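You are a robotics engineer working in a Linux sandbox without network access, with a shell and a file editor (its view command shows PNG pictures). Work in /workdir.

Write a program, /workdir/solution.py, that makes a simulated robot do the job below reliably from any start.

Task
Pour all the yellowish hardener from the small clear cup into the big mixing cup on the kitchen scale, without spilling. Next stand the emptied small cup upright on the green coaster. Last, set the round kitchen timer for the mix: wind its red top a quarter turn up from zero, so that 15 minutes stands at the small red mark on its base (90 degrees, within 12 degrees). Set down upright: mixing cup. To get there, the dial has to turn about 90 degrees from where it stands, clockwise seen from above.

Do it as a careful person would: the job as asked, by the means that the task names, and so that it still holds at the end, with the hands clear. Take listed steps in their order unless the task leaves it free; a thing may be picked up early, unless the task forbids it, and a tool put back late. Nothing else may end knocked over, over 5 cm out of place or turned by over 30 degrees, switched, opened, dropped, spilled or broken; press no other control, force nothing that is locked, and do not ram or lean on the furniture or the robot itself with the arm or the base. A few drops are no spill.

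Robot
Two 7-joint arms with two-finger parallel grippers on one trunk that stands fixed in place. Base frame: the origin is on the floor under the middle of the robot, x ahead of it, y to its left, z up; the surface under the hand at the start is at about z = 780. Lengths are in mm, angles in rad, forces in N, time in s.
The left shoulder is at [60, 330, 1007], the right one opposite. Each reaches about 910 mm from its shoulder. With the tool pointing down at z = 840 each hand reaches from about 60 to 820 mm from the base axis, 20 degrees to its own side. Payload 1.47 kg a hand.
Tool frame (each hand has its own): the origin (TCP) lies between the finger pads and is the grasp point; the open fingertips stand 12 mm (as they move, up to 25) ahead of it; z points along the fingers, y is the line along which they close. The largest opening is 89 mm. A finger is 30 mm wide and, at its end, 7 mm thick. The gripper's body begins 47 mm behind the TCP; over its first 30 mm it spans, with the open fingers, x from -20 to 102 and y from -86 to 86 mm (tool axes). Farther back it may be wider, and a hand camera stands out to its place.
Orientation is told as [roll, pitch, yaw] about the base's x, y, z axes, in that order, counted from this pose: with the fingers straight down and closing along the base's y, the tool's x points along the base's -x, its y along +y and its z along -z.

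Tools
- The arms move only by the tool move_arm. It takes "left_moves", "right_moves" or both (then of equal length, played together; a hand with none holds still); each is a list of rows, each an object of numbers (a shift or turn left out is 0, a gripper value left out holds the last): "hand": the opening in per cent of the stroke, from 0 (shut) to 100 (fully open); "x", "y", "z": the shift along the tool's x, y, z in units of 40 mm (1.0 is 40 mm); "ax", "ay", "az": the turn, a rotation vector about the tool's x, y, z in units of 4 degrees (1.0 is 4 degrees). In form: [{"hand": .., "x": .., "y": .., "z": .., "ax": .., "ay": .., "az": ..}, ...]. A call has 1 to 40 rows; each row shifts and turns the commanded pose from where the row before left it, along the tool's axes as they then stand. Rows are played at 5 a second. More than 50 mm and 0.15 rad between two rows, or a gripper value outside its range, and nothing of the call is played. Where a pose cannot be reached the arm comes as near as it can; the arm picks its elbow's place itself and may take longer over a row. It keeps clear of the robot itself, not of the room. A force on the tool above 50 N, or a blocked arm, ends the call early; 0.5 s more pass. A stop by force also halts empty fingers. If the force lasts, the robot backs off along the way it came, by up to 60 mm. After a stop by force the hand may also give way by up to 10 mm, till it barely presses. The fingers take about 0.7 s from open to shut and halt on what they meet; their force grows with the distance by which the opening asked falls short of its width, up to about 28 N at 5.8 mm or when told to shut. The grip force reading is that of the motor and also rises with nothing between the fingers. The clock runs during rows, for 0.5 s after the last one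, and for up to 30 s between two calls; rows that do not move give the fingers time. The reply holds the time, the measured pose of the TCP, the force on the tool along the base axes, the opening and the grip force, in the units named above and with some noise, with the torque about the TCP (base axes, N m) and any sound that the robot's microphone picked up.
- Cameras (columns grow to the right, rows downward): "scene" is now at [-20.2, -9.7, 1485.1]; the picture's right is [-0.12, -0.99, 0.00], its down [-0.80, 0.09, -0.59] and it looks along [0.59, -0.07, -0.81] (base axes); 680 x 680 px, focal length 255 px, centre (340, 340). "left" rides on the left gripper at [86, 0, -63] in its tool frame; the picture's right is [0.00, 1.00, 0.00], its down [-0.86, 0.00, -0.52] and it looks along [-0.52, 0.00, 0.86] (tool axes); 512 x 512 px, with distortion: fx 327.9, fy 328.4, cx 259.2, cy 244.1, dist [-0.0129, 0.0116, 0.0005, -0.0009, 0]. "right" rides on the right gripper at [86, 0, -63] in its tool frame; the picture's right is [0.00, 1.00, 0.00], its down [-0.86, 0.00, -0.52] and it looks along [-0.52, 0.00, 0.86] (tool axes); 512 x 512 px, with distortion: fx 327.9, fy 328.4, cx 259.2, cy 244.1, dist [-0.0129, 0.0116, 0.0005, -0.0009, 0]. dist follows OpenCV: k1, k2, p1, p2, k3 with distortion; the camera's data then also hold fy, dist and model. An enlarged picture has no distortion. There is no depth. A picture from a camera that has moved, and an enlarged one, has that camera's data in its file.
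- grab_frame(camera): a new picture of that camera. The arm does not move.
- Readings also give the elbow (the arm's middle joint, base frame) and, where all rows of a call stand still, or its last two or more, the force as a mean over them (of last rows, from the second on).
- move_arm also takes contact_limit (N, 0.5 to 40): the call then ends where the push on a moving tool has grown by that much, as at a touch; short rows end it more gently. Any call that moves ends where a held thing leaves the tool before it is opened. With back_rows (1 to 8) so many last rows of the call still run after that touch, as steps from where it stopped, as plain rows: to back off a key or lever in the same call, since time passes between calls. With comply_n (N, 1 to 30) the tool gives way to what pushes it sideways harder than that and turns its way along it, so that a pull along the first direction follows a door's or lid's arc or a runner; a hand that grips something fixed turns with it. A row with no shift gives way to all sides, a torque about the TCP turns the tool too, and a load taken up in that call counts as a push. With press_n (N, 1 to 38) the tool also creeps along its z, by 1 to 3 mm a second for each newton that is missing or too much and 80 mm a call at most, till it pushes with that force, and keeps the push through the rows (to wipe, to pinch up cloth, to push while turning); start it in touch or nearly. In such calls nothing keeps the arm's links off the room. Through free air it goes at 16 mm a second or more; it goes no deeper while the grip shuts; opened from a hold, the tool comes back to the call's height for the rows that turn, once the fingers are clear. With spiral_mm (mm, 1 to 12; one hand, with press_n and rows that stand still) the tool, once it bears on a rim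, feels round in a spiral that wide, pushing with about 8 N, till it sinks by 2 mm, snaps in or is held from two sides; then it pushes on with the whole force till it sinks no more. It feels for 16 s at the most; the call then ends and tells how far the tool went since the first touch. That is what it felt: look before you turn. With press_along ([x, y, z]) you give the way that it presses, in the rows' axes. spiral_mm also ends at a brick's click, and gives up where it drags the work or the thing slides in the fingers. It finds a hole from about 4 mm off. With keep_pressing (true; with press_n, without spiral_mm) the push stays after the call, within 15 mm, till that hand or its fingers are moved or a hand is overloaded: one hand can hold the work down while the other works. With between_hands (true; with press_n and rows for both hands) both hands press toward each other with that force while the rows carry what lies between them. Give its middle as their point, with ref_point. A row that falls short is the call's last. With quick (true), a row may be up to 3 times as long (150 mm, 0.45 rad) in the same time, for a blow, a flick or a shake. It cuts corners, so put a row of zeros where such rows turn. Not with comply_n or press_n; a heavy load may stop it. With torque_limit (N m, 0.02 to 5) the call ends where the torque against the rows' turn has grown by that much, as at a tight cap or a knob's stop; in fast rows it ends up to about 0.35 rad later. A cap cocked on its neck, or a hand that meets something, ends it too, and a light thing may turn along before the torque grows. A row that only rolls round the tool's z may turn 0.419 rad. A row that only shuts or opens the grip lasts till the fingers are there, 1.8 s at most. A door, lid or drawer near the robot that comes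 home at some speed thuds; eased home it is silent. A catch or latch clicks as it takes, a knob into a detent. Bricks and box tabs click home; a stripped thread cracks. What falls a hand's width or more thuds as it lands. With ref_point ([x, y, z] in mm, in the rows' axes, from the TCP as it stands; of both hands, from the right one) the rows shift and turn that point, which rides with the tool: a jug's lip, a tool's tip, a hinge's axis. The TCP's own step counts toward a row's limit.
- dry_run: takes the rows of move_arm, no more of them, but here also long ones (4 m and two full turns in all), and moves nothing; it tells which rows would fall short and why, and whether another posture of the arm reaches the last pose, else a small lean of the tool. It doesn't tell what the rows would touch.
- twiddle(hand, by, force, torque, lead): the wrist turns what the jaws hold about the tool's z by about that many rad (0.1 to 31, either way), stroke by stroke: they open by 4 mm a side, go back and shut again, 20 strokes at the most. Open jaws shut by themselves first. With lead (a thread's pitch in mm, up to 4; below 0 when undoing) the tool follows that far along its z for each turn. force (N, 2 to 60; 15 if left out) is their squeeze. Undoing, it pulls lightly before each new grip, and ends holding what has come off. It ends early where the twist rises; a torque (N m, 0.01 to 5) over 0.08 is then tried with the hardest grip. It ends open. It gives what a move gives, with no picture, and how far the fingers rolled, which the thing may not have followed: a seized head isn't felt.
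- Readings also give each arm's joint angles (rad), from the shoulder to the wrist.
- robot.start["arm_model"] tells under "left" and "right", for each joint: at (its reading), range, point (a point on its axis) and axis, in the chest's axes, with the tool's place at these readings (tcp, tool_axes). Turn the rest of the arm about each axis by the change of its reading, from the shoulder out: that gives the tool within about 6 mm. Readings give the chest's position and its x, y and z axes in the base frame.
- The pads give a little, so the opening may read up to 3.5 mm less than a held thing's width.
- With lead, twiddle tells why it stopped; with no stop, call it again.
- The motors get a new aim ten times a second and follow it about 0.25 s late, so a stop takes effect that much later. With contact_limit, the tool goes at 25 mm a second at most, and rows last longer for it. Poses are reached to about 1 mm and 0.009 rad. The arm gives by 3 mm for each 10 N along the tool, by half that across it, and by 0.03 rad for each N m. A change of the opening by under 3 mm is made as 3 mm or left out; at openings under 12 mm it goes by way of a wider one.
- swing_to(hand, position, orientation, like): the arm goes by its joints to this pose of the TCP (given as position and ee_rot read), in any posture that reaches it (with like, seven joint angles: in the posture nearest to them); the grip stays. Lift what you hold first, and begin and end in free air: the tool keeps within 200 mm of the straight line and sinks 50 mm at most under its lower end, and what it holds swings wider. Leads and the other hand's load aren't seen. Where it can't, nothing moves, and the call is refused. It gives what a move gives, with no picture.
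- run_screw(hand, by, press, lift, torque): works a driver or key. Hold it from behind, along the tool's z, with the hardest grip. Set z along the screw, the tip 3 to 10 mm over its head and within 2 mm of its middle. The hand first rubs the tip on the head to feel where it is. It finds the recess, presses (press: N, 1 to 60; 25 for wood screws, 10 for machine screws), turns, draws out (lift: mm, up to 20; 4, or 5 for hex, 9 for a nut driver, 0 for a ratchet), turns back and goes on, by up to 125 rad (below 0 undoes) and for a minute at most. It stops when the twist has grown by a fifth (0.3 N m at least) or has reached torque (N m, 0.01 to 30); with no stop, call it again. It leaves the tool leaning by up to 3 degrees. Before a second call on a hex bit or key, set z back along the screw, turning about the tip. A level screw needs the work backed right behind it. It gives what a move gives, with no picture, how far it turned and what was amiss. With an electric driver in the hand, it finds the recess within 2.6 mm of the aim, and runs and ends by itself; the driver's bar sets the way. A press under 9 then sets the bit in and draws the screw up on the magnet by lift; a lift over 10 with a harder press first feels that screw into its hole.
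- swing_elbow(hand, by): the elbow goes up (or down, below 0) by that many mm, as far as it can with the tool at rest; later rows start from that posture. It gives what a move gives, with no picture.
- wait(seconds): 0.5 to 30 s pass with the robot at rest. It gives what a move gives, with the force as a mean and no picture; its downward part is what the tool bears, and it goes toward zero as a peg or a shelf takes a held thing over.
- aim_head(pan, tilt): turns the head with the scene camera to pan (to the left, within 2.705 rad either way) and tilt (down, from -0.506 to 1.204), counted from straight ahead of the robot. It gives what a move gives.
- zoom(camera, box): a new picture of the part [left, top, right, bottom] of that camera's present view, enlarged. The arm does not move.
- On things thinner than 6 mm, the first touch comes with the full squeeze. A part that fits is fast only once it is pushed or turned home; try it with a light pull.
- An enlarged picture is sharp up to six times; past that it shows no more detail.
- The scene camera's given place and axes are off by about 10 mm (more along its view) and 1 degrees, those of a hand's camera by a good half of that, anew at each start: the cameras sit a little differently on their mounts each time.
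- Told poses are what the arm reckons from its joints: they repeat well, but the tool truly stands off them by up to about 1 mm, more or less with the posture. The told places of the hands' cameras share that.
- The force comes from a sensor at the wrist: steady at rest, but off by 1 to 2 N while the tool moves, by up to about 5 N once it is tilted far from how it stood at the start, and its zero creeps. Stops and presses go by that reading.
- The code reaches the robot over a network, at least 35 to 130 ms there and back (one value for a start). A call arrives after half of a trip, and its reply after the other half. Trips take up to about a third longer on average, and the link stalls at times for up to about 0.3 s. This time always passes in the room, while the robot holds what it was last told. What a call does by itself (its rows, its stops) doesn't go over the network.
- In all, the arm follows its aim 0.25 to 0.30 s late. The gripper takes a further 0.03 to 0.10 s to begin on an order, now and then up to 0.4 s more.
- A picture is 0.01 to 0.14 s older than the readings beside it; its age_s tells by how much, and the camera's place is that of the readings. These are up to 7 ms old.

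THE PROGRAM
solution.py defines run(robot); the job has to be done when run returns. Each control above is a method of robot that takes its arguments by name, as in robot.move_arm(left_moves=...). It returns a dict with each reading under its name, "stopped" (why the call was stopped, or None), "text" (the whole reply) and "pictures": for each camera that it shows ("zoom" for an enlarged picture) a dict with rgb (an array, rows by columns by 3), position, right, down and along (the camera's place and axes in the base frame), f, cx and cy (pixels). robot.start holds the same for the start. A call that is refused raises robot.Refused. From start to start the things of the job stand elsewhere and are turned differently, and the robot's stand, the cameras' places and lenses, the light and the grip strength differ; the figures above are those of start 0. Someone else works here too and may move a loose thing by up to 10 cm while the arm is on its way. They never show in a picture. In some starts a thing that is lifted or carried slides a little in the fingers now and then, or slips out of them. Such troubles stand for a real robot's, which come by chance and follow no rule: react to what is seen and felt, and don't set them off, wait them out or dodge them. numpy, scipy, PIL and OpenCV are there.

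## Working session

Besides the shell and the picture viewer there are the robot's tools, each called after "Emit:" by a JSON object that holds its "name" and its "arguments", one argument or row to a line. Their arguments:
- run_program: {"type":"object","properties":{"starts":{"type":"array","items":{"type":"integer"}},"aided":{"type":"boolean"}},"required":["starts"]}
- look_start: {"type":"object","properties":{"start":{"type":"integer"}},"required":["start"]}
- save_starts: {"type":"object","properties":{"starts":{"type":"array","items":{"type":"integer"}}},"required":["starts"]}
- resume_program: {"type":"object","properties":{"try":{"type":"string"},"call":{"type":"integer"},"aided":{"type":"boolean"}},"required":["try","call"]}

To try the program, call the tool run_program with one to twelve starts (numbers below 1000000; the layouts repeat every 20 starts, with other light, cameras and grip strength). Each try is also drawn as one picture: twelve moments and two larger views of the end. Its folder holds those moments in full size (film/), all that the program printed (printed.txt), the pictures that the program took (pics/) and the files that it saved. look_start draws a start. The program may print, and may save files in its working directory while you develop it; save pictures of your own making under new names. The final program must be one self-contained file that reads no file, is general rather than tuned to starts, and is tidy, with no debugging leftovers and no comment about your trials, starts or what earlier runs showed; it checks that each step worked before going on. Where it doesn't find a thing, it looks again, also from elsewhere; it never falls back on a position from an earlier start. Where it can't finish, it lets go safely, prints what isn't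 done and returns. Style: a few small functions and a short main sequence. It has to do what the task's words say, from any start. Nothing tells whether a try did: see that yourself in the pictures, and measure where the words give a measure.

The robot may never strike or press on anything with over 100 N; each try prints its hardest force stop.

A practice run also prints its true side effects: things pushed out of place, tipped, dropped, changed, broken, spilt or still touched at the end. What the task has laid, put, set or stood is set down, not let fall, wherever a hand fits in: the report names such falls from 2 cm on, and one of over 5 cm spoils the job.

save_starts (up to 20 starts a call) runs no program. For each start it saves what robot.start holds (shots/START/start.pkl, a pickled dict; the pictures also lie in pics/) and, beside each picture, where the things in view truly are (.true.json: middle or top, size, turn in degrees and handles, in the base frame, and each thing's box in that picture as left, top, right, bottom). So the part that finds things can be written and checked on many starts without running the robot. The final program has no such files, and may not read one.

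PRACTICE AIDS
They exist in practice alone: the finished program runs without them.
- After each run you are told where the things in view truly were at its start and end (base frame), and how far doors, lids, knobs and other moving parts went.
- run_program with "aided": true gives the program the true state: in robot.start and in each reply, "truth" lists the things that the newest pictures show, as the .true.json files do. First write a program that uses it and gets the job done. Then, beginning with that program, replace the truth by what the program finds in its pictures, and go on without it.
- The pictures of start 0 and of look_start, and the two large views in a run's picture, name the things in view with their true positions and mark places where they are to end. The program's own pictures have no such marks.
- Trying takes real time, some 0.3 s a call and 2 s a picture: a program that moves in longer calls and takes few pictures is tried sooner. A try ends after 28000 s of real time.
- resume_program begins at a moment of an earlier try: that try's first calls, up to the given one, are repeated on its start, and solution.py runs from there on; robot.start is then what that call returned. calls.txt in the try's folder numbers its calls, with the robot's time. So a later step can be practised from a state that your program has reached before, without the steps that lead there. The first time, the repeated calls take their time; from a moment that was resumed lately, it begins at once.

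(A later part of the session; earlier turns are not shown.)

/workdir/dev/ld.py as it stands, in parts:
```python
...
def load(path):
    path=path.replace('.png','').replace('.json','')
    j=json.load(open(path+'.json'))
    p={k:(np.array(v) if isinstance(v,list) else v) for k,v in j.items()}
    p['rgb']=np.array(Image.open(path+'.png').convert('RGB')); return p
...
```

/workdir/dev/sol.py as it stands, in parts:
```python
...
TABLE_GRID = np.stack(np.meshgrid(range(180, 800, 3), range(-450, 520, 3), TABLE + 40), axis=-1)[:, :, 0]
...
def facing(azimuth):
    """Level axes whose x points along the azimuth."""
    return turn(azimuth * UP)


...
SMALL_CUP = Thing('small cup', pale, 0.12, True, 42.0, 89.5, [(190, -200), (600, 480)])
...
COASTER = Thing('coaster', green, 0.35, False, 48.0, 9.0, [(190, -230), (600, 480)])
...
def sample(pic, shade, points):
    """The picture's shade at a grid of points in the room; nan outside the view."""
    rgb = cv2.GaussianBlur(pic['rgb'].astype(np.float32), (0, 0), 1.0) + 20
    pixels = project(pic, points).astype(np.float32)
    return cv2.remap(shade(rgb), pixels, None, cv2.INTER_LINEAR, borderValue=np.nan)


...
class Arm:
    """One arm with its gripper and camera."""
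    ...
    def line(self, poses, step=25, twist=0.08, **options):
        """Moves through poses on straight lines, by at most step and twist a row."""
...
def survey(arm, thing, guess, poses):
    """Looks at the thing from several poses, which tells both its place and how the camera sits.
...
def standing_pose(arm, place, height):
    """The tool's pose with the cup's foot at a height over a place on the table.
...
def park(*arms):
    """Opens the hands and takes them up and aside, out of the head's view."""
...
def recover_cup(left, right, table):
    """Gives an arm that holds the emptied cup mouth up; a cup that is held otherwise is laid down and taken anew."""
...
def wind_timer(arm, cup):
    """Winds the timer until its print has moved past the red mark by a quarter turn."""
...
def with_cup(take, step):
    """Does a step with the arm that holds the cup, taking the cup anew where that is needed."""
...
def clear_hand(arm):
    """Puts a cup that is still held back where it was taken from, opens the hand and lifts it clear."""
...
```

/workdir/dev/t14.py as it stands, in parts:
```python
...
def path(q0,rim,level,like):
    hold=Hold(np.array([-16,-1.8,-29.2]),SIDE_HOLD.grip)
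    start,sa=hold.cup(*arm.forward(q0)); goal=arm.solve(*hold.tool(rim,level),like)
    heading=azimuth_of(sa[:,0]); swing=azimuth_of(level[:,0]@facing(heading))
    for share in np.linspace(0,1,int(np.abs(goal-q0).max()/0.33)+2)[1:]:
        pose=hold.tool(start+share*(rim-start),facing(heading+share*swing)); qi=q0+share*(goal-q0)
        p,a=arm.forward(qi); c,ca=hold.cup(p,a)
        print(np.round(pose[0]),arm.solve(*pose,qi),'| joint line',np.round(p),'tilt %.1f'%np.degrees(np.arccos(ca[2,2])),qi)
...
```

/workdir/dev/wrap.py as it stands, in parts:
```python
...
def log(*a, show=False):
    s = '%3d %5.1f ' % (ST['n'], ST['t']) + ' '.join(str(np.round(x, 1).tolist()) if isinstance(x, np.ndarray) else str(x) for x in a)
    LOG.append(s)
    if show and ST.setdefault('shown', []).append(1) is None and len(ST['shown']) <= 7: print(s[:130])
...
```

View /workdir/runs/035_start30442/film.png

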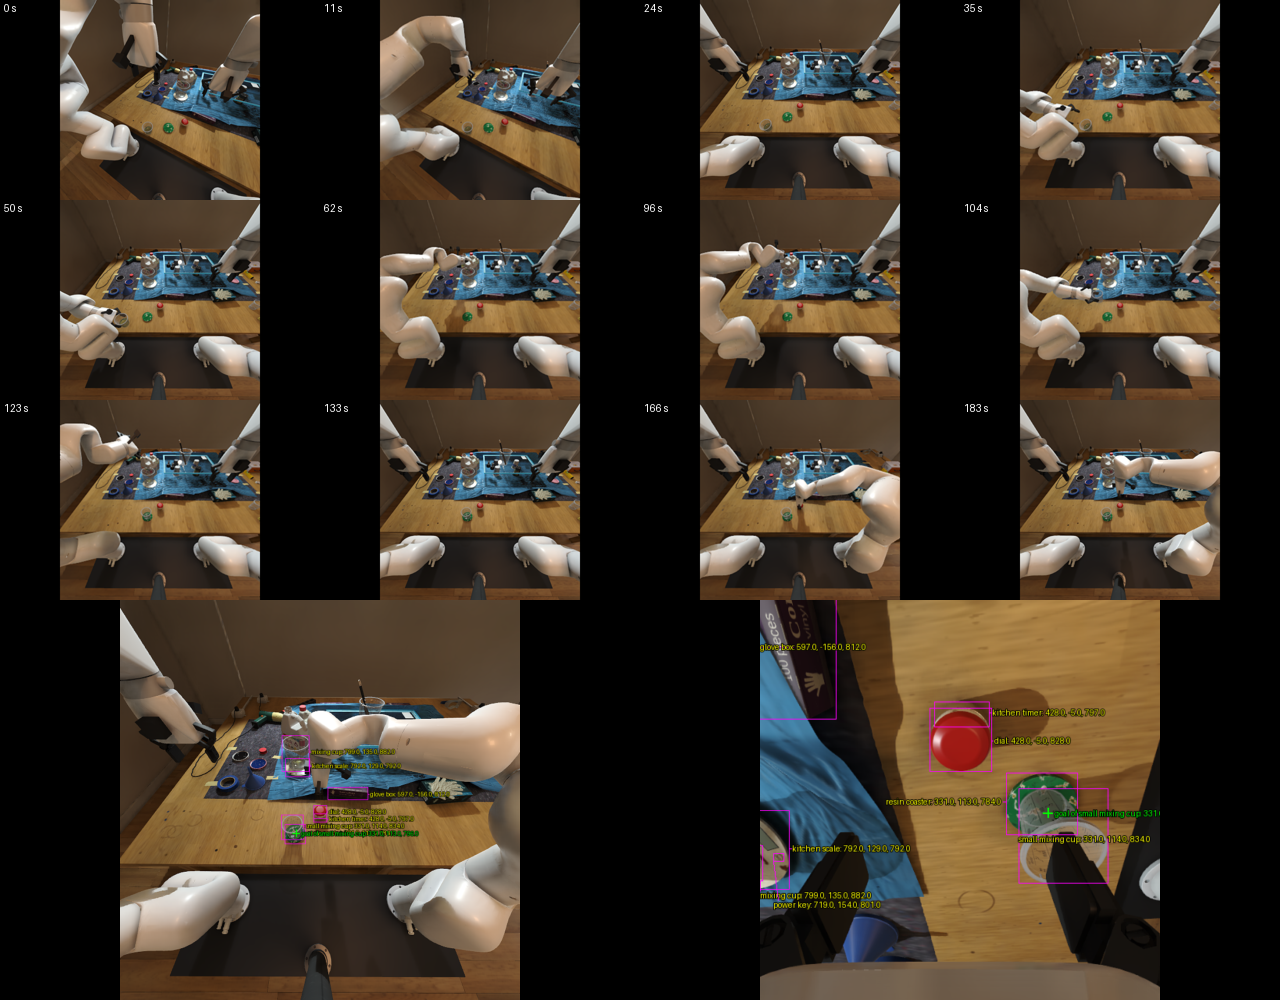

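```bash
cd /workdir && sed -n 1,32p runs/034_start30442/calls.txt | tr '\n' ';'; echo; sed -n 126,159p runs/034_start30442/calls.txt | tr '\n' ';'; echo; ls runs/034_start30442/pics | grep -v json | tr '\n' ' '; ls shots | tr '\n' ' '; cat dev/drop2.py
```

```text
1 1.1 s swing_to;2 2.2 s swing_to;3 3.3 s swing_to;4 4.4 s swing_to;5 5.5 s swing_to;6 6.6 s swing_to;7 7.7 s swing_to;8 8.8 s swing_to;9 9.9 s swing_to;10 11.1 s swing_to;11 12.2 s swing_to;12 13.3 s swing_to;13 14.4 s swing_to;14 15.5 s swing_to;15 16.6 s swing_to;16 17.7 s swing_to;17 18.8 s swing_to;18 19.9 s swing_to;19 21.3 s aim_head;20 21.3 s grab_frame;21 21.4 s zoom;22 22.5 s move_arm;23 23.5 s aim_head;24 23.6 s grab_frame;25 23.6 s zoom;26 28.3 s swing_to;27 28.3 s grab_frame;28 29.6 s swing_to;29 29.6 s grab_frame;30 29.7 s zoom;31 31.4 s swing_to;32 31.4 s grab_frame;
126 142.4 s swing_to;127 143.6 s swing_to;128 144.7 s swing_to;129 145.7 s move_arm;130 147.0 s swing_to;131 147.1 s grab_frame;132 149.3 s swing_to;133 149.4 s grab_frame;134 150.4 s move_arm;135 153.2 s move_arm;136 155.0 s swing_to;137 155.0 s grab_frame;138 157.3 s swing_to;139 157.3 s grab_frame;140 158.4 s move_arm;141 161.2 s move_arm;142 162.9 s swing_to;143 163.0 s grab_frame;144 165.2 s swing_to;145 165.3 s grab_frame;146 166.3 s move_arm;147 169.1 s move_arm;148 170.9 s swing_to;149 170.9 s grab_frame;150 173.2 s swing_to;151 173.2 s grab_frame;152 174.3 s move_arm;153 177.1 s move_arm;154 178.8 s swing_to;155 178.9 s grab_frame;156 181.1 s swing_to;157 181.2 s grab_frame;158 182.2 s move_arm;159 185.0 s move_arm;
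000_left.png 000_right.png 000_scene.png 023_scene.png 024_zoom.png 027_scene.png 028_zoom.png 030_left.png 033_left.png 034_zoom.png 036_left.png 037_zoom.png 039_left.png 040_zoom.png 043_left.png 044_zoom.png 046_left.png 048_left.png 050_left.png 053_left.png 058_left.png 062_scene.png 063_zoom.png 068_left.png 069_left.png 075_left.png 077_left.png 079_left.png 082_left.png 084_left.png 087_left.png 088_left.png 091_left.png 093_scene.png 094_zoom.png 102_left.png 103_left.png 104_left.png 131_scene.png 132_zoom.png 134_left.png 136_left.png 150_left.png 152_left.png 157_left.png 159_left.png 163_left.png 166_left.png 170_left.png 172_left.png 177_left.png 179_left.png 0 1 10 11 12 13 14 15 16 17 18 19 2 3 4 5 6 7 8 9 
# ======== dev only: drop the emptied cup once, on the right ========
_loaded = hover_coaster
EASY_REACH = 300
def hover_coaster(arm, point):
    _loaded(arm, point)
    if ST.get('dropped'): return
    ST['dropped'] = True
    rng = np.random.default_rng(int(time.time() * 1000) % 2**31)
    far = [np.array(TR[n]['centre']) for n in ('resin coaster', 'dial') if n in TR]
    rims = [np.array([rng.uniform(340, 460), rng.uniform(-190, -50), 930.]) for _ in range(12)]
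    rim = max(rims, key=lambda r: min(apart(r, f) for f in far))
    level, like = side_approach(arm, rim)
    arm.travel(*arm.hold.tool(rim + 60 * UP, level), like)
    tip = rng.choice([0.9, -1.3, 1.3, 0.0])
    p, a = arm.pose()
    arm.line([(p - (105 if tip == 0 else 40) * UP, a @ turn([0, 0, tip]) if abs(tip) > 1.2 else a @ turn([0, -tip, 0]))])
    log('DROP', rim, tip, show=True)
    arm.hold = None; arm.grip(STROKE)
    arm.note(arm.robot.wait(seconds=0.5))
    if tip == 0: withdraw(arm)
    else: arm.line([(p, a)])
    raise Again('test drop')
```

```bash
cd /workdir && cat > dev/mk_resume.py <<'EOF'
import sys, json, pickle, numpy as np
from PIL import Image
sys.path.insert(0,'dev')
from sol import *
d='runs/034_start30442'
def ld(n):
    j=json.load(open(f'{d}/pics/{n}.json')); p={k:(np.array(v) if isinstance(v,list) else v) for k,v in j.items()}
    p['rgb']=np.asarray(Image.open(f'{d}/pics/{n}.png').convert('RGB')); return p
class A:
    mount=np.zeros(6); pics=iter(['034_zoom','037_zoom','040_zoom','044_zoom'])
    def swing(s,*a): pass
    def picture(s,around=None): return ld(next(s.pics))
a=A(); f=survey(a,SMALL_CUP,np.array([224,263,869.5]),[()]*4); print(f[0],a.mount)
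st=pickle.load(open('shots/2/start.pkl','rb'))
table=sample(ld('024_zoom'),whitish,TABLE_GRID)
import base64, zlib
blob=base64.b64encode(zlib.compress(table.astype(np.float16).tobytes())).decode()
open('dev/resume.py','w').write(f'''

# ======== dev only: resume after the slip ========
import base64, zlib
def _run(robot):
    robot.start = dict(robot.start, arm_model={st['arm_model']!r})
    left, right = Arm(robot, 'left'), Arm(robot, 'right')
    left.mount = np.array({a.mount.tolist()}); left.free_place = np.array([224., 263., 838.])
    table = np.frombuffer(zlib.decompress(base64.b64decode("{blob}")), np.float16).reshape({table.shape}).astype(np.float32)
    try:
        cup = with_cup(lambda: recover_cup(left, right, table), stand_on_coaster)
        park(left, right)
        wind_timer(right, cup)
    except (Trouble, robot.Refused) as why:
        print('Not done', why)
    clear_hand(left); clear_hand(right)
''')
EOF
python dev/mk_resume.py && cat dev/sol.py dev/wrap.py dev/resume.py > solution.py; wc solution.py
```

```text
[225.64833169 263.27269236 868.97528732] [-3.41037610e+00  5.67735455e+00  6.90905267e+00  4.41042145e-04
 -3.18381929e-03  1.35124278e-03]
   980   5725 182118 solution.py
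```

Emit:
{"name": "resume_program", "arguments": {
  "try": "034_start30442",
  "call": 112
}}

```text
start 30442: the program ran to its end; ended at 244 s after 109 calls; force stops 0; side effects: none; picture: runs/036_start30442/film.png
truly, at the start (base frame, mm): small mixing cup middle [224.0, 263.0, 825.0], turned -83.0 degrees; mixing cup middle [799.0, 135.0, 882.0], turned 75.0 degrees; resin coaster middle [331.0, 113.0, 784.0], turned 107.0 degrees; dial middle [427.0, -5.0, 828.0], turned to 0.0 degrees (shut 0.0, open 355.0); kitchen timer middle [427.0, -5.0, 797.0], turned 96.0 degrees
truly, at the end (base frame, mm): small mixing cup middle [331.0, 115.0, 834.0], turned -73.0 degrees; mixing cup middle [799.0, 135.0, 882.0], turned 75.0 degrees; resin coaster middle [331.0, 113.0, 784.0], turned 107.0 degrees; dial middle [428.0, -4.0, 828.0], turned to 90.6 degrees (shut 0.0, open 355.0); kitchen timer middle [428.0, -4.0, 797.0], turned 96.0 degrees; glove box middle [597.0, -156.0, 812.0], turned -98.0 degrees; power key middle [719.0, 154.0, 801.0], slid to -0.0 (shut 0.0, open 2.0); kitchen scale middle [792.0, 129.0, 792.0], turned -78.0 degrees
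truly, parts that move: dial turns from 0 (shut) to 355 (open) degrees: 0 at the start, 0 to 92.4 on the way, 90.6 at the end; power key slides from 0 (shut) to 2 (open) mm: -0 at the start, -0 to -0 on the way, -0 at the end; tare key slides from 0 (shut) to 2 (open) mm: -0 at the start, -0 to -0 on the way, -0 at the end
  7 135.4 FALLEN [321.0, 105.0, 820.0] upright [333.8, 102.5, 877.4] None 0.00 true None None
slides 0
```

```bash
cd /workdir && cp dev/sol.py solution.py; grep -E "SEE|HOLD|STOP|move_arm left" runs/036_start30442/log.txt | cut -c1-170 | head -50
```

```text
  7 135.4 SEE small cup 90 [333.8, 102.5, 877.4] score 1.00 err None 0.2s
  9 136.5 SEE small cup 90 [333.8, 102.7, 877.4] score 0.98 err None 0.2s
 19 147.9 move_arm left [400.3, 199.9, 1107.0] w 88.8 g 0.1 F [0.5, -0.4, -1.2] q [-0.48, -0.05, 0.18, 2.14, -2.06, -1.39, 1.07] 
 21 149.2 SEE small cup 130 [333.3, 101.3, 876.5] score 1.00 err None 0.3s
 23 151.3 SEE small cup 20 [332.4, 101.1, 877.5] score 1.00 err None 0.1s
 24 152.8 move_arm left [343.0, 179.3, 865.4] w 88.8 g 0.1 F [0.9, -0.7, -0.8] q [-0.54, 0.53, 0.27, 2.37, -2.19, -1.06, 0.33] 
 25 152.8 SEE small cup 20 [332.6, 100.7, 876.8] score 0.96 err None 0.1s
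 26 154.3 move_arm left [339.7, 154.7, 845.5] w 88.8 g 0.0 F [0.9, -0.6, -1.1] q [-0.51, 0.58, 0.3, 2.4, -2.12, -0.98, 0.28] 
 27 154.3 SEE small cup 20 [332.7, 101.0, 876.9] score 0.99 err None 0.2s
 28 156.1 move_arm left [334.3, 110.1, 844.4] w 88.8 g 0.0 F [0.7, -0.8, -1.2] q [-0.46, 0.58, 0.37, 2.44, -2.0, -0.91, 0.24] 
 29 156.1 SEE small cup 20 [331.9, 100.5, 876.9] score 1.00 err None 0.2s
 30 157.6 move_arm left [333.9, 110.5, 844.5] w 75.6 g 0.0 F [0.7, -0.4, -1.1] q [-0.47, 0.58, 0.37, 2.45, -2.0, -0.91, 0.24] 
 31 158.6 move_arm left [333.9, 110.6, 844.6] w 73.5 g 2.6 F [0.7, -0.2, -0.7] q [-0.47, 0.58, 0.37, 2.45, -2.0, -0.91, 0.24] 
 32 160.6 move_arm left [333.7, 110.9, 845.2] w 72.0 g 8.7 F [0.6, -0.6, 1.8] q [-0.46, 0.58, 0.37, 2.44, -2.0, -0.91, 0.24] 
 33 161.8 move_arm left [333.6, 110.3, 864.7] w 72.0 g 8.7 F [0.8, -0.7, -1.4] q [-0.46, 0.51, 0.38, 2.45, -2.01, -0.95, 0.3] 
 34 161.8 SEE small cup 15 [334.0, 97.9, 895.1] score 0.98 err None 0.2s
 34 161.8 SEE foot of the small cup 20 [332.9, 98.7, 808.9] score 0.70 err None 0.1s
 34 161.8 SEE small cup 15 [334.3, 97.5, 895.2] score 1.00 err None 0.2s
 34 161.8 SEE foot of the small cup 20 [332.9, 98.6, 809.0] score 0.71 err None 0.1s
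 34 161.8 HOLD [-12.3, -1.8, -30.7] [-1.1, 0.8, 0.0] true None None
 35 164.1 move_arm left [333.1, 109.7, 944.3] w 72.0 g 9.1 F [0.6, -0.7, -1.2] q [-0.44, 0.25, 0.4, 2.44, -2.04, -1.11, 0.55] 
 36 164.1 SEE small cup 15 [333.9, 97.3, 975.0] score 1.00 err None 0.2s
 36 164.1 SEE foot of the small cup 20 [332.1, 98.3, 888.4] score 0.77 err None 0.1s
 36 164.1 SEE small cup 15 [334.0, 97.4, 974.9] score 1.00 err None 0.2s
 36 164.1 SEE foot of the small cup 20 [332.1, 98.3, 888.4] score 0.79 err None 0.1s
 36 164.1 HOLD [-11.8, -1.8, -30.8] [-1.4, 0.5, 0.0] true None None
 41 167.2 SEE small cup 15 [340.4, 177.8, 979.7] score 1.00 err None 0.3s
 41 167.2 SEE foot of the small cup 20 [340.5, 178.2, 893.6] score 0.80 err None 0.1s
 41 167.2 SEE small cup 15 [340.3, 177.8, 979.7] score 1.00 err None 0.3s
 41 167.2 SEE foot of the small cup 20 [340.5, 178.2, 893.7] score 0.81 err None 0.1s
 41 167.2 HOLD [-12.4, -1.7, -30.8] [-1.2, 0.7, 0.0] true None None
 42 167.2 SEE small cup 15 [340.2, 177.2, 979.6] score 1.00 err None 0.3s
 42 167.2 SEE foot of the small cup 20 [340.5, 177.6, 893.5] score 0.81 err None 0.1s
 42 167.2 SEE small cup 15 [340.2, 177.2, 979.6] score 1.00 err None 0.2s
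 42 167.2 SEE foot of the small cup 20 [340.5, 177.6, 893.5] score 0.81 err None 0.1s
 42 167.2 HOLD [-13.0, -1.7, -30.7] [-1.2, 0.7, 0.0] true None None
 43 167.2 SEE coaster 130 [331.6, 111.2, 782.8] score 0.84 err None 0.1s
 44 170.9 move_arm left [331.4, 123.3, 863.2] w 72.0 g 8.1 F [0.7, -1.0, -1.2] q [-0.49, 0.52, 0.36, 2.47, -2.02, -0.96, 0.26] 
 45 170.9 SEE small cup 15 [331.4, 111.0, 893.8] score 0.99 err None 0.3s
 45 170.9 SEE foot of the small cup 20 [331.8, 111.2, 808.1] score 0.84 err None 0.2s
 45 170.9 SEE small cup 15 [331.2, 110.8, 893.8] score 0.99 err None 0.3s
 45 170.9 SEE foot of the small cup 20 [331.8, 111.2, 808.2] score 0.84 err None 0.1s
 45 170.9 HOLD [-12.2, -1.6, -30.7] [-0.7, 1.1, -0.0] true None None
 46 170.9 SEE coaster 25 [331.9, 112.1, 784.5] score 0.85 err None 0.0s
 47 172.7 move_arm left [332.8, 124.4, 855.4] w 72.0 g 8.7 F [1.0, -0.4, -1.2] q [-0.49, 0.56, 0.36, 2.45, -2.03, -0.96, 0.24] 
 48 174.3 move_arm left [332.2, 124.6, 845.2] w 72.0 g 8.3 F [0.9, -0.5, -1.2] q [-0.49, 0.59, 0.35, 2.45, -2.02, -0.94, 0.21] 
 48 174.3 STOP stopped in row 6 (left hand): the force on the tool 
 49 175.5 move_arm left [332.2, 124.6, 845.2] w 88.8 g 0.1 F [0.9, -0.6, -1.1] q [-0.49, 0.59, 0.35, 2.45, -2.02, -0.94, 0.21] 
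 50 178.3 move_arm left [340.4, 193.0, 923.9] w 88.8 g 0.0 F [0.8, -0.5, -1.2] q [-0.53, 0.35, 0.24, 2.38, -2.2, -1.21, 0.42] 
 52 180.1 SEE small cup 40 [334.1, 115.1, 876.4] score 1.00 err None 0.2s
```

View /workdir/runs/036_start30442/film.png

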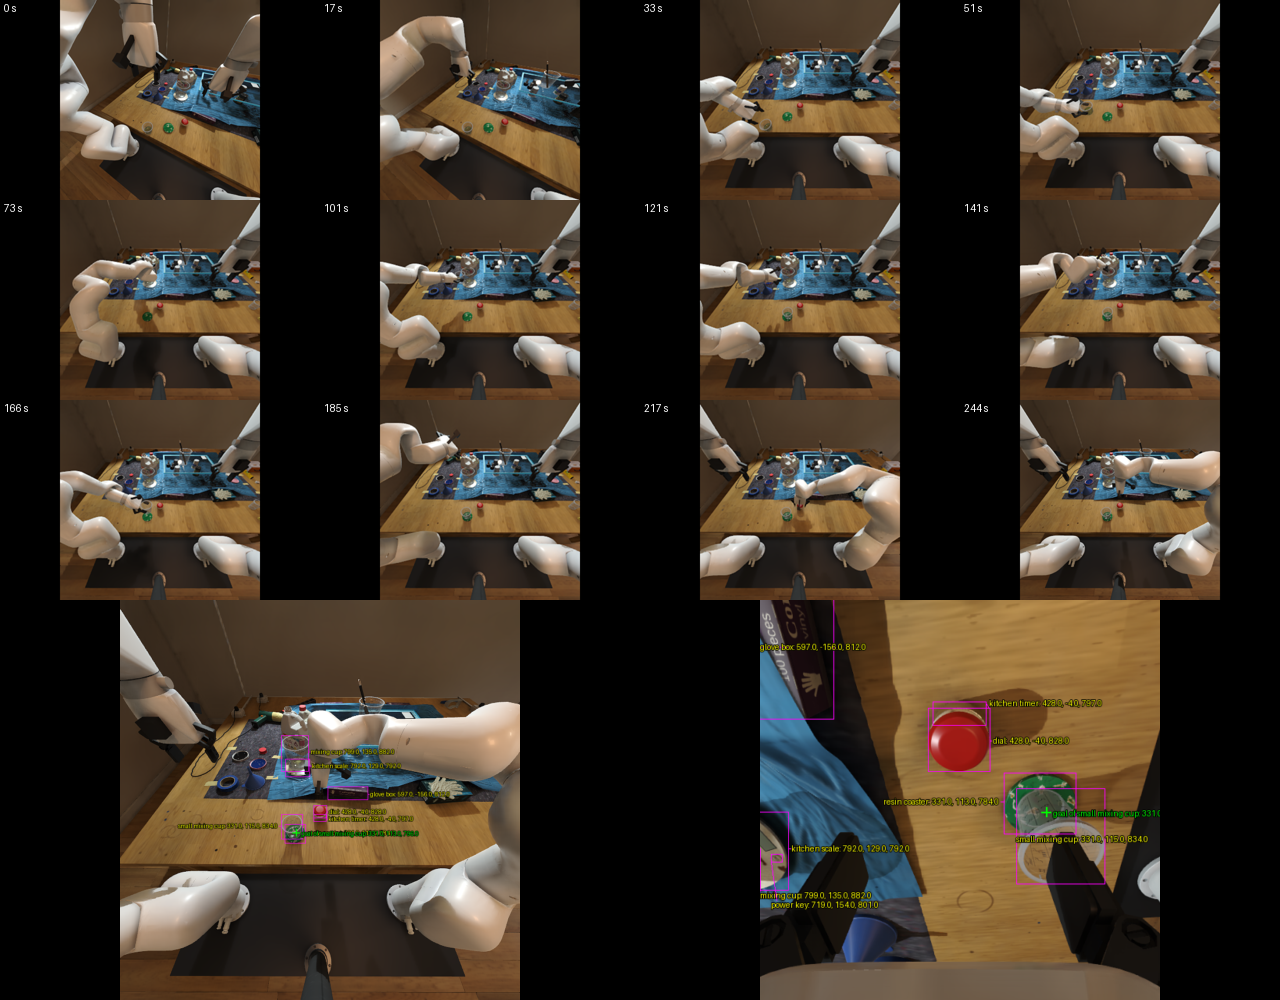

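```bash
cd /workdir && cat > dev/edge.py <<'EOF'


# ======== dev only: stand the cup once on the coaster's edge ========
_set = set_down
def set_down(arm, place):
    if not ST.get('edged'):
        ST['edged'] = True
        rng = np.random.default_rng(int(time.time() * 1000) % 2**31)
        a = rng.uniform(0, 2 * np.pi); d = rng.uniform(50, 62)
        place = place + d * facing(a)[:, 0]
        arm.line([standing_pose(arm, place, COASTER.height + 8)], step=8)
        log('EDGE', round(np.degrees(a)), round(d), show=True)
    _set(arm, place)
def wind_timer(arm, cup): pass
EOF
cat dev/sol.py dev/wrap.py dev/edge.py > solution.py
```

```text
(no output)
```

Emit:
{"name": "run_program", "arguments": {
  "starts": [0,2,5,7,11,16],
  "aided": true
}}

```text
start 0: the program ran to its end; ended at 209 s after 179 calls; force stops 0; side effects: none; picture: runs/037_start0/film.png
truly, at the start (base frame, mm): small mixing cup middle [294.0, 117.0, 825.0], turned -168.0 degrees; mixing cup middle [799.0, 135.0, 882.0], turned 75.0 degrees; resin coaster middle [267.0, -35.0, 784.0], turned 167.0 degrees; dial middle [261.0, -160.0, 828.0], turned to 0.0 degrees (shut 0.0, open 355.0)
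truly, at the end (base frame, mm): small mixing cup middle [267.0, -35.0, 834.0], turned -176.0 degrees; mixing cup middle [799.0, 135.0, 882.0], turned 75.0 degrees; resin coaster middle [267.0, -35.0, 784.0], turned 167.0 degrees; dial middle [261.0, -160.0, 828.0], turned to 0.0 degrees (shut 0.0, open 355.0)
truly, parts that move: dial turns from 0 (shut) to 355 (open) degrees: 0 at the start, 0 to 0 on the way, 0 at the end; power key slides from 0 (shut) to 2 (open) mm: -0 at the start, -0 to -0 on the way, -0 at the end; tare key slides from 0 (shut) to 2 (open) mm: -0 at the start, -0 to -0 on the way, -0 at the end
 94 113.6 EDGE 45 58
 99 121.5 SEE small cup 40 None score 0.13 err None 0.0s
Once more: the cup does not stand on the coaster.
115 138.9 FALLEN [294.0, 15.0, 820.0] upright [321.0, 22.7, 861.3] None 0.00 true [314.0, 12.0, 830.0] 12
133 157.3 SEE small cup 20 None score 0.44 err None 0.0s
141 167.4 SEE small cup 20 None score 0.44 err None 0.0s
slides 0

start 2: the program ran to its end; ended at 212 s after 170 calls; force stops 0; side effects: none; picture: runs/037_start2/film.png
truly, at the start (base frame, mm): small mixing cup middle [224.0, 263.0, 825.0], turned -83.0 degrees; mixing cup middle [799.0, 135.0, 882.0], turned 75.0 degrees; resin coaster middle [331.0, 113.0, 784.0], turned 107.0 degrees; dial middle [427.0, -5.0, 828.0], turned to 0.0 degrees (shut 0.0, open 355.0); kitchen timer middle [427.0, -5.0, 797.0], turned 96.0 degrees
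truly, at the end (base frame, mm): small mixing cup middle [302.0, 52.0, 830.0], turned -90.0 degrees; mixing cup middle [799.0, 135.0, 882.0], turned 75.0 degrees; resin coaster middle [331.0, 113.0, 784.0], turned 107.0 degrees; dial middle [427.0, -5.0, 828.0], turned to 0.0 degrees (shut 0.0, open 355.0); kitchen timer middle [427.0, -5.0, 797.0], turned 96.0 degrees; funnel middle [650.0, 390.0, 846.0], turned 110.0 degrees
truly, parts that move: dial turns from 0 (shut) to 355 (open) degrees: 0 at the start, 0 to 0 on the way, 0 at the end; power key slides from 0 (shut) to 2 (open) mm: -0 at the start, -0 to -0 on the way, -0 at the end; tare key slides from 0 (shut) to 2 (open) mm: -0 at the start, -0 to -0 on the way, -0 at the end
 95 120.5 EDGE 245 60
100 128.1 SEE small cup 40 None score 0.14 err None 0.0s
Once more: the cup does not stand on the coaster.
117 145.8 FALLEN [297.0, 45.0, 820.0] upright [299.6, 47.8, 874.7] None 0.00 true [302.0, 52.0, 830.0] 12
133 163.1 SEE small cup 20 None score 0.47 err None 0.0s
135 164.9 SEE small cup 20 None score 0.31 err None 0.0s
135 164.9 SEE small cup 20 None score 0.45 err None 0.0s
141 173.4 SEE small cup 20 None score 0.46 err None 0.0s
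Not done: stand the small cup on the coaster, set the timer (the small cup could not be gripped).
slides 0

start 5: the program ran to its end; ended at 140 s after 121 calls; force stops 0; side effects: cup small tipped; cup small is still touched; cup small was dropped, not set down; picture: runs/037_start5/film.png
truly, at the start (base frame, mm): small mixing cup middle [423.0, 158.0, 825.0], turned -161.0 degrees; mixing cup middle [799.0, 85.0, 882.0], turned 75.0 degrees; resin coaster middle [234.0, 184.0, 784.0], turned 180.0 degrees; dial middle [283.0, -405.0, 828.0], turned to 0.0 degrees (shut 0.0, open 355.0)
truly, at the end (base frame, mm): small mixing cup middle [123.0, 157.0, 775.0], turned 97.0 degrees; mixing cup middle [799.0, 85.0, 882.0], turned 75.0 degrees; resin coaster middle [234.0, 184.0, 784.0], turned 180.0 degrees; dial middle [283.0, -405.0, 828.0], turned to 0.0 degrees (shut 0.0, open 355.0); kitchen timer middle [283.0, -405.0, 797.0], turned 50.0 degrees
truly, parts that move: dial turns from 0 (shut) to 355 (open) degrees: 0 at the start, 0 to 0 on the way, 0 at the end; power key slides from 0 (shut) to 2 (open) mm: -0 at the start, -0 to -0 on the way, -0 at the end; tare key slides from 0 (shut) to 2 (open) mm: -0 at the start, -0 to -0 on the way, -0 at the end
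 95 111.0 EDGE 185 53
100 118.4 SEE small cup 40 None score 0.11 err None 0.1s
Once more: the cup does not stand on the coaster.
Not done: stand the small cup on the coaster, set the timer (the small cup fell and was not found again).
slides 0

start 7: the program ran to its end; ended at 332 s after 242 calls; force stops 0; side effects: cup small tipped; cup small was dropped, not set down; picture: runs/037_start7/film.png
truly, at the start (base frame, mm): small mixing cup middle [223.0, 207.0, 825.0], turned -1.0 degrees; mixing cup middle [799.0, 135.0, 882.0], turned 75.0 degrees; resin coaster middle [255.0, -90.0, 784.0], turned -40.0 degrees; dial middle [393.0, -126.0, 828.0], turned to 0.0 degrees (shut 0.0, open 355.0)
truly, at the end (base frame, mm): small mixing cup middle [333.0, -87.0, 815.0], turned -179.0 degrees; mixing cup middle [799.0, 135.0, 882.0], turned 75.0 degrees; resin coaster middle [255.0, -90.0, 784.0], turned -40.0 degrees; dial middle [394.0, -125.0, 828.0], turned to 1.0 degrees (shut 0.0, open 355.0); funnel middle [650.0, 390.0, 846.0], turned 110.0 degrees; kitchen timer middle [394.0, -125.0, 797.0], turned -18.0 degrees
truly, parts that move: dial turns from 0 (shut) to 355 (open) degrees: 0 at the start, 0 to 5.1 on the way, 1 at the end; power key slides from 0 (shut) to 2 (open) mm: -0 at the start, -0 to -0 on the way, -0 at the end; tare key slides from 0 (shut) to 2 (open) mm: -0 at the start, -0 to -0 on the way, -0 at the end
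 89 107.7 SLID [-75.0, -32.0, 101.0] tilt 86 [296.0, -83.0, 825.0]
 89 107.7 SEE small cup 15 None score 0.29 err None 0.1s
Once more: the cup sits askew in the fingers.
 90 107.7 SLID [-12.0, -31.0, -5.0] tilt 83 [329.0, -84.0, 817.0]
 90 107.7 SEE small cup 15 None score 0.16 err None 0.1s
 91 109.8 STOP stopped (left hand): the held thing left the tool; t
115 136.2 FALLEN [339.0, -90.0, 820.0] lying [335.0, -89.0, 815.3] 250 0.97 true [333.0, -87.0, 815.0] 85
Not done: stand the small cup on the coaster, set the timer (the small cup fell and could not be taken up again).
slides 2

start 11: the program ran to its end; ended at 218 s after 169 calls; force stops 0; side effects: none; picture: runs/037_start11/film.png
truly, at the start (base frame, mm): small mixing cup middle [277.0, 240.0, 825.0], turned -134.0 degrees; mixing cup middle [799.0, 135.0, 882.0], turned 75.0 degrees; resin coaster middle [331.0, 9.0, 784.0], turned -143.0 degrees; dial middle [304.0, -245.0, 828.0], turned to 0.0 degrees (shut 0.0, open 355.0); kitchen timer middle [304.0, -245.0, 797.0], turned -123.0 degrees
truly, at the end (base frame, mm): small mixing cup middle [391.0, -18.0, 831.0], turned -90.0 degrees; mixing cup middle [799.0, 135.0, 882.0], turned 75.0 degrees; resin coaster middle [331.0, 9.0, 784.0], turned -143.0 degrees; dial middle [304.0, -245.0, 828.0], turned to 0.0 degrees (shut 0.0, open 355.0); glove box middle [597.0, -156.0, 812.0], turned -98.0 degrees; funnel middle [650.0, 390.0, 846.0], turned 110.0 degrees; kitchen timer middle [304.0, -245.0, 797.0], turned -123.0 degrees; kitchen scale middle [792.0, 129.0, 792.0], turned -78.0 degrees
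truly, parts that move: dial turns from 0 (shut) to 355 (open) degrees: 0 at the start, 0 to 0 on the way, 0 at the end; power key slides from 0 (shut) to 2 (open) mm: -0 at the start, -0 to -0 on the way, -0 at the end; tare key slides from 0 (shut) to 2 (open) mm: -0 at the start, -0 to -0 on the way, -0 at the end
 95 118.9 EDGE 329 62
100 127.0 SEE small cup 40 None score 0.21 err None 0.0s
Once more: the cup does not stand on the coaster.
116 143.9 FALLEN [387.0, -24.0, 820.0] upright [398.9, -21.1, 877.1] None 0.00 true [391.0, -18.0, 831.0] 13
132 164.8 SEE small cup 20 None score 0.49 err None 0.0s
134 166.7 SEE small cup 20 None score 0.31 err None 0.0s
140 176.2 SEE small cup 20 None score 0.50 err None 0.0s
142 178.2 SEE small cup 20 None score 0.30 err None 0.0s
Not done: stand the small cup on the coaster, set the timer (the small cup could not be gripped).
slides 0

start 16: the program ran to its end; ended at 208 s after 167 calls; force stops 0; side effects: none; picture: runs/037_start16/film.png
truly, at the start (base frame, mm): small mixing cup middle [359.0, 275.0, 825.0], turned -66.0 degrees; mixing cup middle [799.0, 185.0, 882.0], turned 75.0 degrees; resin coaster middle [367.0, 13.0, 784.0], turned -166.0 degrees; dial middle [322.0, -120.0, 828.0], turned to 0.0 degrees (shut 0.0, open 355.0)
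truly, at the end (base frame, mm): small mixing cup middle [359.0, -50.0, 831.0], turned -89.0 degrees; mixing cup middle [799.0, 185.0, 882.0], turned 75.0 degrees; resin coaster middle [367.0, 13.0, 784.0], turned -166.0 degrees; dial middle [322.0, -120.0, 828.0], turned to 0.0 degrees (shut 0.0, open 355.0); kitchen timer middle [322.0, -120.0, 797.0], turned 7.0 degrees; glove box middle [597.0, -106.0, 812.0], turned -97.0 degrees
truly, parts that move: dial turns from 0 (shut) to 355 (open) degrees: 0 at the start, 0 to 0 on the way, 0 at the end; power key slides from 0 (shut) to 2 (open) mm: -0 at the start, -0 to -0 on the way, -0 at the end; tare key slides from 0 (shut) to 2 (open) mm: -0 at the start, -0 to -0 on the way, -0 at the end
 93 111.1 EDGE 263 53
 98 119.1 SEE small cup 40 None score 0.15 err None 0.1s
Once more: the cup does not stand on the coaster.
114 136.7 FALLEN [363.0, -48.0, 820.0] upright [355.7, -60.1, 873.6] None 0.00 true [359.0, -50.0, 831.0] 14
130 156.2 SEE small cup 20 None score 0.49 err None 0.0s
132 158.0 SEE small cup 20 None score 0.31 err None 0.0s
132 158.0 SEE small cup 20 None score 0.43 err None 0.0s
138 167.2 SEE small cup 20 None score 0.48 err None 0.0s
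Not done: stand the small cup on the coaster, set the timer (the small cup could not be gripped).
slides 0
```

```bash
cd /workdir && cp dev/final_v6.py solution.py; sed -n '/^ 8[5-9]/,$p' runs/037_start7/log.txt | grep -vE "swing_to" | cut -c1-190 | head -60; echo; grep -E "SEE small cup (20|130|90)" runs/037_start11/log.txt | tail -32 | cut -c1-120
```

```text
 88 107.7 SEE small cup 15 [284.8, -26.8, 980.0] score 0.98 err [0.8, -2.8, -6.0] 0.3s
 88 107.7 SEE foot of the small cup 20 [283.8, -26.6, 893.7] score 0.96 err None 0.2s
 88 107.7 SEE small cup 15 [285.1, -26.8, 979.9] score 1.00 err [1.1, -2.8, -6.1] 0.3s
 88 107.7 SEE foot of the small cup 20 [283.9, -26.6, 893.7] score 0.94 err None 0.2s
 88 107.7 HOLD [-12.1, -1.8, -29.9] [-0.6, 0.5, 0.0] true [-4.0, -0.2, 13.4] 1
 89 107.7 SLID [-75.0, -32.0, 101.0] tilt 86 [296.0, -83.0, 825.0]
 89 107.7 SEE small cup 15 None score 0.29 err None 0.1s
 89 107.7 HOLD [-12.1, -1.8, -29.9] [-0.6, 0.5, 0.0] true [-78.9, -32.0, 114.5] 86
 90 107.7 SLID [-12.0, -31.0, -5.0] tilt 83 [329.0, -84.0, 817.0]
 90 107.7 SEE small cup 15 None score 0.16 err None 0.1s
 90 107.7 HOLD [-12.1, -1.8, -29.9] [-0.6, 0.5, 0.0] true [-90.8, -63.4, 109.4] 83
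 91 109.8 STOP stopped (left hand): the held thing left the tool; t
 92 111.6 move_arm left [286.7, -14.7, 950.1] w 65.4 g 0.0 F [0.6, -0.5, -1.2] q [0.02, 0.31, 0.35, 2.32, -1.91, -1.05, 0.63] 
 93 112.7 move_arm left [286.6, -14.7, 950.1] w 61.9 g 0.0 F [0.7, -0.6, -1.2] q [0.02, 0.31, 0.35, 2.32, -1.91, -1.05, 0.63] 
 94 113.8 move_arm left [286.6, -14.7, 950.1] w 59.3 g 0.0 F [0.7, -0.5, -1.2] q [0.02, 0.31, 0.35, 2.32, -1.91, -1.05, 0.63] 
 95 114.8 move_arm left [286.6, -14.7, 950.1] w 55.9 g 0.2 F [0.7, -0.4, -1.3] q [0.02, 0.31, 0.35, 2.32, -1.91, -1.05, 0.63] 
 96 115.8 move_arm left [286.6, -14.7, 950.1] w 53.2 g 0.0 F [0.7, -0.5, -1.3] q [0.02, 0.31, 0.35, 2.32, -1.91, -1.05, 0.63] 
 97 116.9 move_arm left [286.6, -14.7, 950.1] w 50.2 g 0.1 F [0.8, -0.5, -1.3] q [0.02, 0.31, 0.35, 2.32, -1.91, -1.05, 0.63] 
 98 118.3 move_arm left [286.6, -14.7, 950.1] w 88.9 g 0.0 F [0.6, -0.5, -1.3] q [0.02, 0.31, 0.35, 2.32, -1.91, -1.05, 0.63] 
 99 119.4 move_arm left [286.9, -14.4, 999.7] w 88.9 g 0.0 F [0.7, -0.6, -1.2] q [0.03, 0.19, 0.35, 2.26, -1.95, -1.12, 0.8] 
115 136.2 SEE small cup 90 None score 0.18 err None 0.1s
115 136.2 SEE small cup 90 None score 0.26 err None 0.1s
115 136.2 FALLEN [339.0, -90.0, 820.0] lying [335.0, -89.0, 815.3] 250 0.97 true [333.0, -87.0, 815.0] 85
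117 139.8 SEE small cup 90 None score 0.24 err None 0.1s
117 139.8 SEE small cup 90 None score 0.25 err None 0.1s
117 139.8 FALLEN [335.0, -89.0, 815.3] lying [333.0, -88.0, 815.3] 247 0.94 true [333.0, -87.0, 815.0] 85
119 146.5 move_arm left [324.0, -110.6, 853.8] w 88.9 g 0.3 F [0.3, -1.0, 0.4] q [1.22, 0.48, -0.07, 1.73, -0.28, 1.23, -0.69] 
119 146.5 STOP stopped in row 18 (left hand): the force on the tool
120 147.5 move_arm left [324.0, -110.6, 853.8] w 88.9 g 0.3 F [0.4, -0.8, 0.4] q [1.22, 0.48, -0.07, 1.73, -0.28, 1.23, -0.69] 
121 149.4 move_arm left [324.0, -110.2, 999.0] w 88.9 g 0.0 F [0.5, -0.7, -0.9] q [1.21, 0.36, -0.05, 1.48, -0.27, 1.58, -0.78] 
130 158.7 SEE small cup 90 None score 0.20 err None 0.1s
130 158.7 SEE small cup 90 None score 0.25 err None 0.1s
130 158.7 FALLEN [339.0, -90.0, 820.0] lying [334.0, -88.0, 815.3] 250 0.96 true [333.0, -87.0, 815.0] 85
132 162.4 SEE small cup 90 None score 0.24 err None 0.1s
132 162.4 SEE small cup 90 None score 0.27 err None 0.1s
132 162.4 FALLEN [334.0, -88.0, 815.3] lying [333.0, -88.0, 815.3] 247 0.94 true [333.0, -87.0, 815.0] 85
134 169.2 move_arm left [323.4, -110.7, 853.1] w 88.9 g 0.0 F [0.0, -0.5, 0.2] q [1.21, 0.48, -0.06, 1.73, -0.28, 1.23, -0.7] 
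134 169.2 STOP stopped in row 18 (left hand): the force on the tool
135 170.2 move_arm left [323.4, -110.2, 853.6] w 88.9 g 0.0 F [0.3, -1.4, 0.0] q [1.21, 0.48, -0.06, 1.73, -0.28, 1.23, -0.7] 
136 172.1 move_arm left [323.3, -110.1, 1000.0] w 88.9 g 0.1 F [0.8, -0.5, -0.9] q [1.2, 0.36, -0.04, 1.48, -0.27, 1.59, -0.78] 
145 181.6 SEE small cup 90 None score 0.20 err None 0.1s
145 181.6 SEE small cup 90 None score 0.25 err None 0.1s
145 181.6 FALLEN [339.0, -90.0, 820.0] lying [335.0, -89.0, 815.3] 250 0.96 true [333.0, -87.0, 815.0] 85
147 185.3 SEE small cup 90 None score 0.25 err None 0.1s
147 185.3 SEE small cup 90 None score 0.28 err None 0.1s
147 185.3 FALLEN [335.0, -89.0, 815.3] lying [333.0, -88.0, 815.3] 247 0.95 true [333.0, -87.0, 815.0] 85
149 192.1 move_arm left [323.8, -110.4, 853.4] w 88.9 g 0.1 F [-0.1, -0.7, 0.7] q [1.22, 0.48, -0.08, 1.72, -0.27, 1.23, -0.7] 
149 192.1 STOP stopped in row 19 (left hand): the force on the tool
150 193.3 move_arm left [323.9, -110.4, 853.5] w 88.9 g 0.3 F [-0.3, -1.2, 0.5] q [1.22, 0.48, -0.08, 1.72, -0.27, 1.23, -0.7] 
151 195.1 move_arm left [322.8, -110.0, 999.0] w 88.9 g 0.1 F [0.6, -0.7, -1.1] q [1.21, 0.36, -0.05, 1.48, -0.26, 1.59, -0.78] 
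160 205.9 SEE small cup 90 None score 0.19 err None 0.1s
160 205.9 SEE small cup 90 None score 0.27 err None 0.1s
160 205.9 FALLEN [339.0, -90.0, 820.0] lying [335.0, -89.0, 815.3] 250 0.97 true [333.0, -87.0, 815.0] 85
162 208.9 SEE small cup 90 None score 0.24 err None 0.1s
162 208.9 SEE small cup 90 None score 0.25 err None 0.0s
162 208.9 FALLEN [335.0, -89.0, 815.3] lying [333.0, -88.0, 815.3] 247 0.94 true [333.0, -87.0, 815.0] 85
164 215.5 move_arm left [324.2, -109.5, 853.0] w 88.9 g 0.1 F [-0.4, -0.5, 0.3] q [1.22, 0.48, -0.07, 1.73, -0.28, 1.23, -0.69] 
164 215.5 STOP stopped in row 18 (left hand): the force on the tool
165 216.5 move_arm left [324.2, -109.0, 853.5] w 88.9 g 0.0 F [0.0, -0.5, 1.4] q [1.22, 0.48, -0.07, 1.72, -0.28, 1.24, -0.69] 
166 219.2 move_arm left [324.4, -109.6, 998.2] w 88.9 g 0.0 F [0.6, -0.7, -0.7] q [1.2, 0.36, -0.05, 1.48, -0.27, 1.6, -0.78] 

 27  30.1 SEE small cup 130 [275.8, 247.1, 873.5] score 0.97 err [-1.2, 7.1, 3.5] 0.3s
 41  39.2 SEE small cup 20 [275.9, 240.4, 869.7] score 1.00 err [-1.1, 0.4, -0.3] 0.1s
 43  40.9 SEE small cup 20 [276.1, 239.8, 869.1] score 0.97 err [-0.9, -0.2, -0.9] 0.1s
 45  42.5 SEE small cup 20 [276.1, 240.2, 869.3] score 1.00 err [-0.9, 0.2, -0.7] 0.4s
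 47  44.4 SEE small cup 20 [276.2, 240.0, 869.5] score 1.00 err [-0.8, -0.0, -0.5] 0.2s
116 143.9 SEE small cup 90 [398.9, -21.1, 877.1] score 0.85 err [7.9, -3.1, -8.9] 0.2s
118 145.2 SEE small cup 90 [399.2, -21.3, 878.4] score 0.77 err [8.2, -3.3, -7.6] 0.2s
130 162.1 SEE small cup 130 [397.2, -20.3, 870.1] score 0.99 err [6.2, -2.3, -15.9] 0.4s
132 164.8 SEE small cup 20 None score 0.49 err None 0.0s
132 164.8 SEE small cup 20 [398.8, -23.5, 867.3] score 0.81 err [7.8, -5.5, -18.7] 0.2s
134 166.7 SEE small cup 20 None score 0.31 err None 0.0s
134 166.7 SEE small cup 20 [394.2, -30.3, 868.7] score 0.58 err [3.2, -12.3, -17.3] 0.1s
138 173.4 SEE small cup 130 [397.1, -20.5, 870.0] score 0.99 err [6.1, -2.5, -16.0] 0.4s
140 176.2 SEE small cup 20 None score 0.50 err None 0.0s
140 176.2 SEE small cup 20 [398.5, -23.6, 867.5] score 0.81 err [7.5, -5.6, -18.5] 0.2s
142 178.2 SEE small cup 20 None score 0.30 err None 0.0s
142 178.2 SEE small cup 20 [394.2, -29.9, 868.8] score 0.57 err [3.2, -11.9, -17.2] 0.2s
146 184.9 SEE small cup 130 [397.4, -20.2, 869.9] score 0.99 err [6.4, -2.2, -16.1] 0.3s
148 187.7 SEE small cup 20 None score 0.48 err None 0.0s
148 187.7 SEE small cup 20 [398.6, -23.5, 867.6] score 0.78 err [7.6, -5.5, -18.4] 0.2s
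150 189.4 SEE small cup 20 None score 0.29 err None 0.0s
150 189.4 SEE small cup 20 None score 0.54 err None 0.0s
154 196.1 SEE small cup 130 [397.4, -20.3, 869.7] score 1.00 err [6.4, -2.3, -16.3] 0.3s
156 198.8 SEE small cup 20 None score 0.48 err None 0.0s
156 198.8 SEE small cup 20 [398.6, -23.4, 867.6] score 0.80 err [7.6, -5.4, -18.4] 0.1s
158 200.6 SEE small cup 20 None score 0.31 err None 0.0s
158 200.6 SEE small cup 20 None score 0.54 err None 0.0s
162 207.2 SEE small cup 130 [397.5, -20.4, 869.9] score 0.99 err [6.5, -2.4, -16.1] 0.3s
164 209.9 SEE small cup 20 None score 0.50 err None 0.0s
164 209.9 SEE small cup 20 [398.3, -23.5, 867.4] score 0.83 err [7.3, -5.5, -18.6] 0.2s
166 211.9 SEE small cup 20 None score 0.32 err None 0.0s
166 211.9 SEE small cup 20 None score 0.54 err None 0.0s
```

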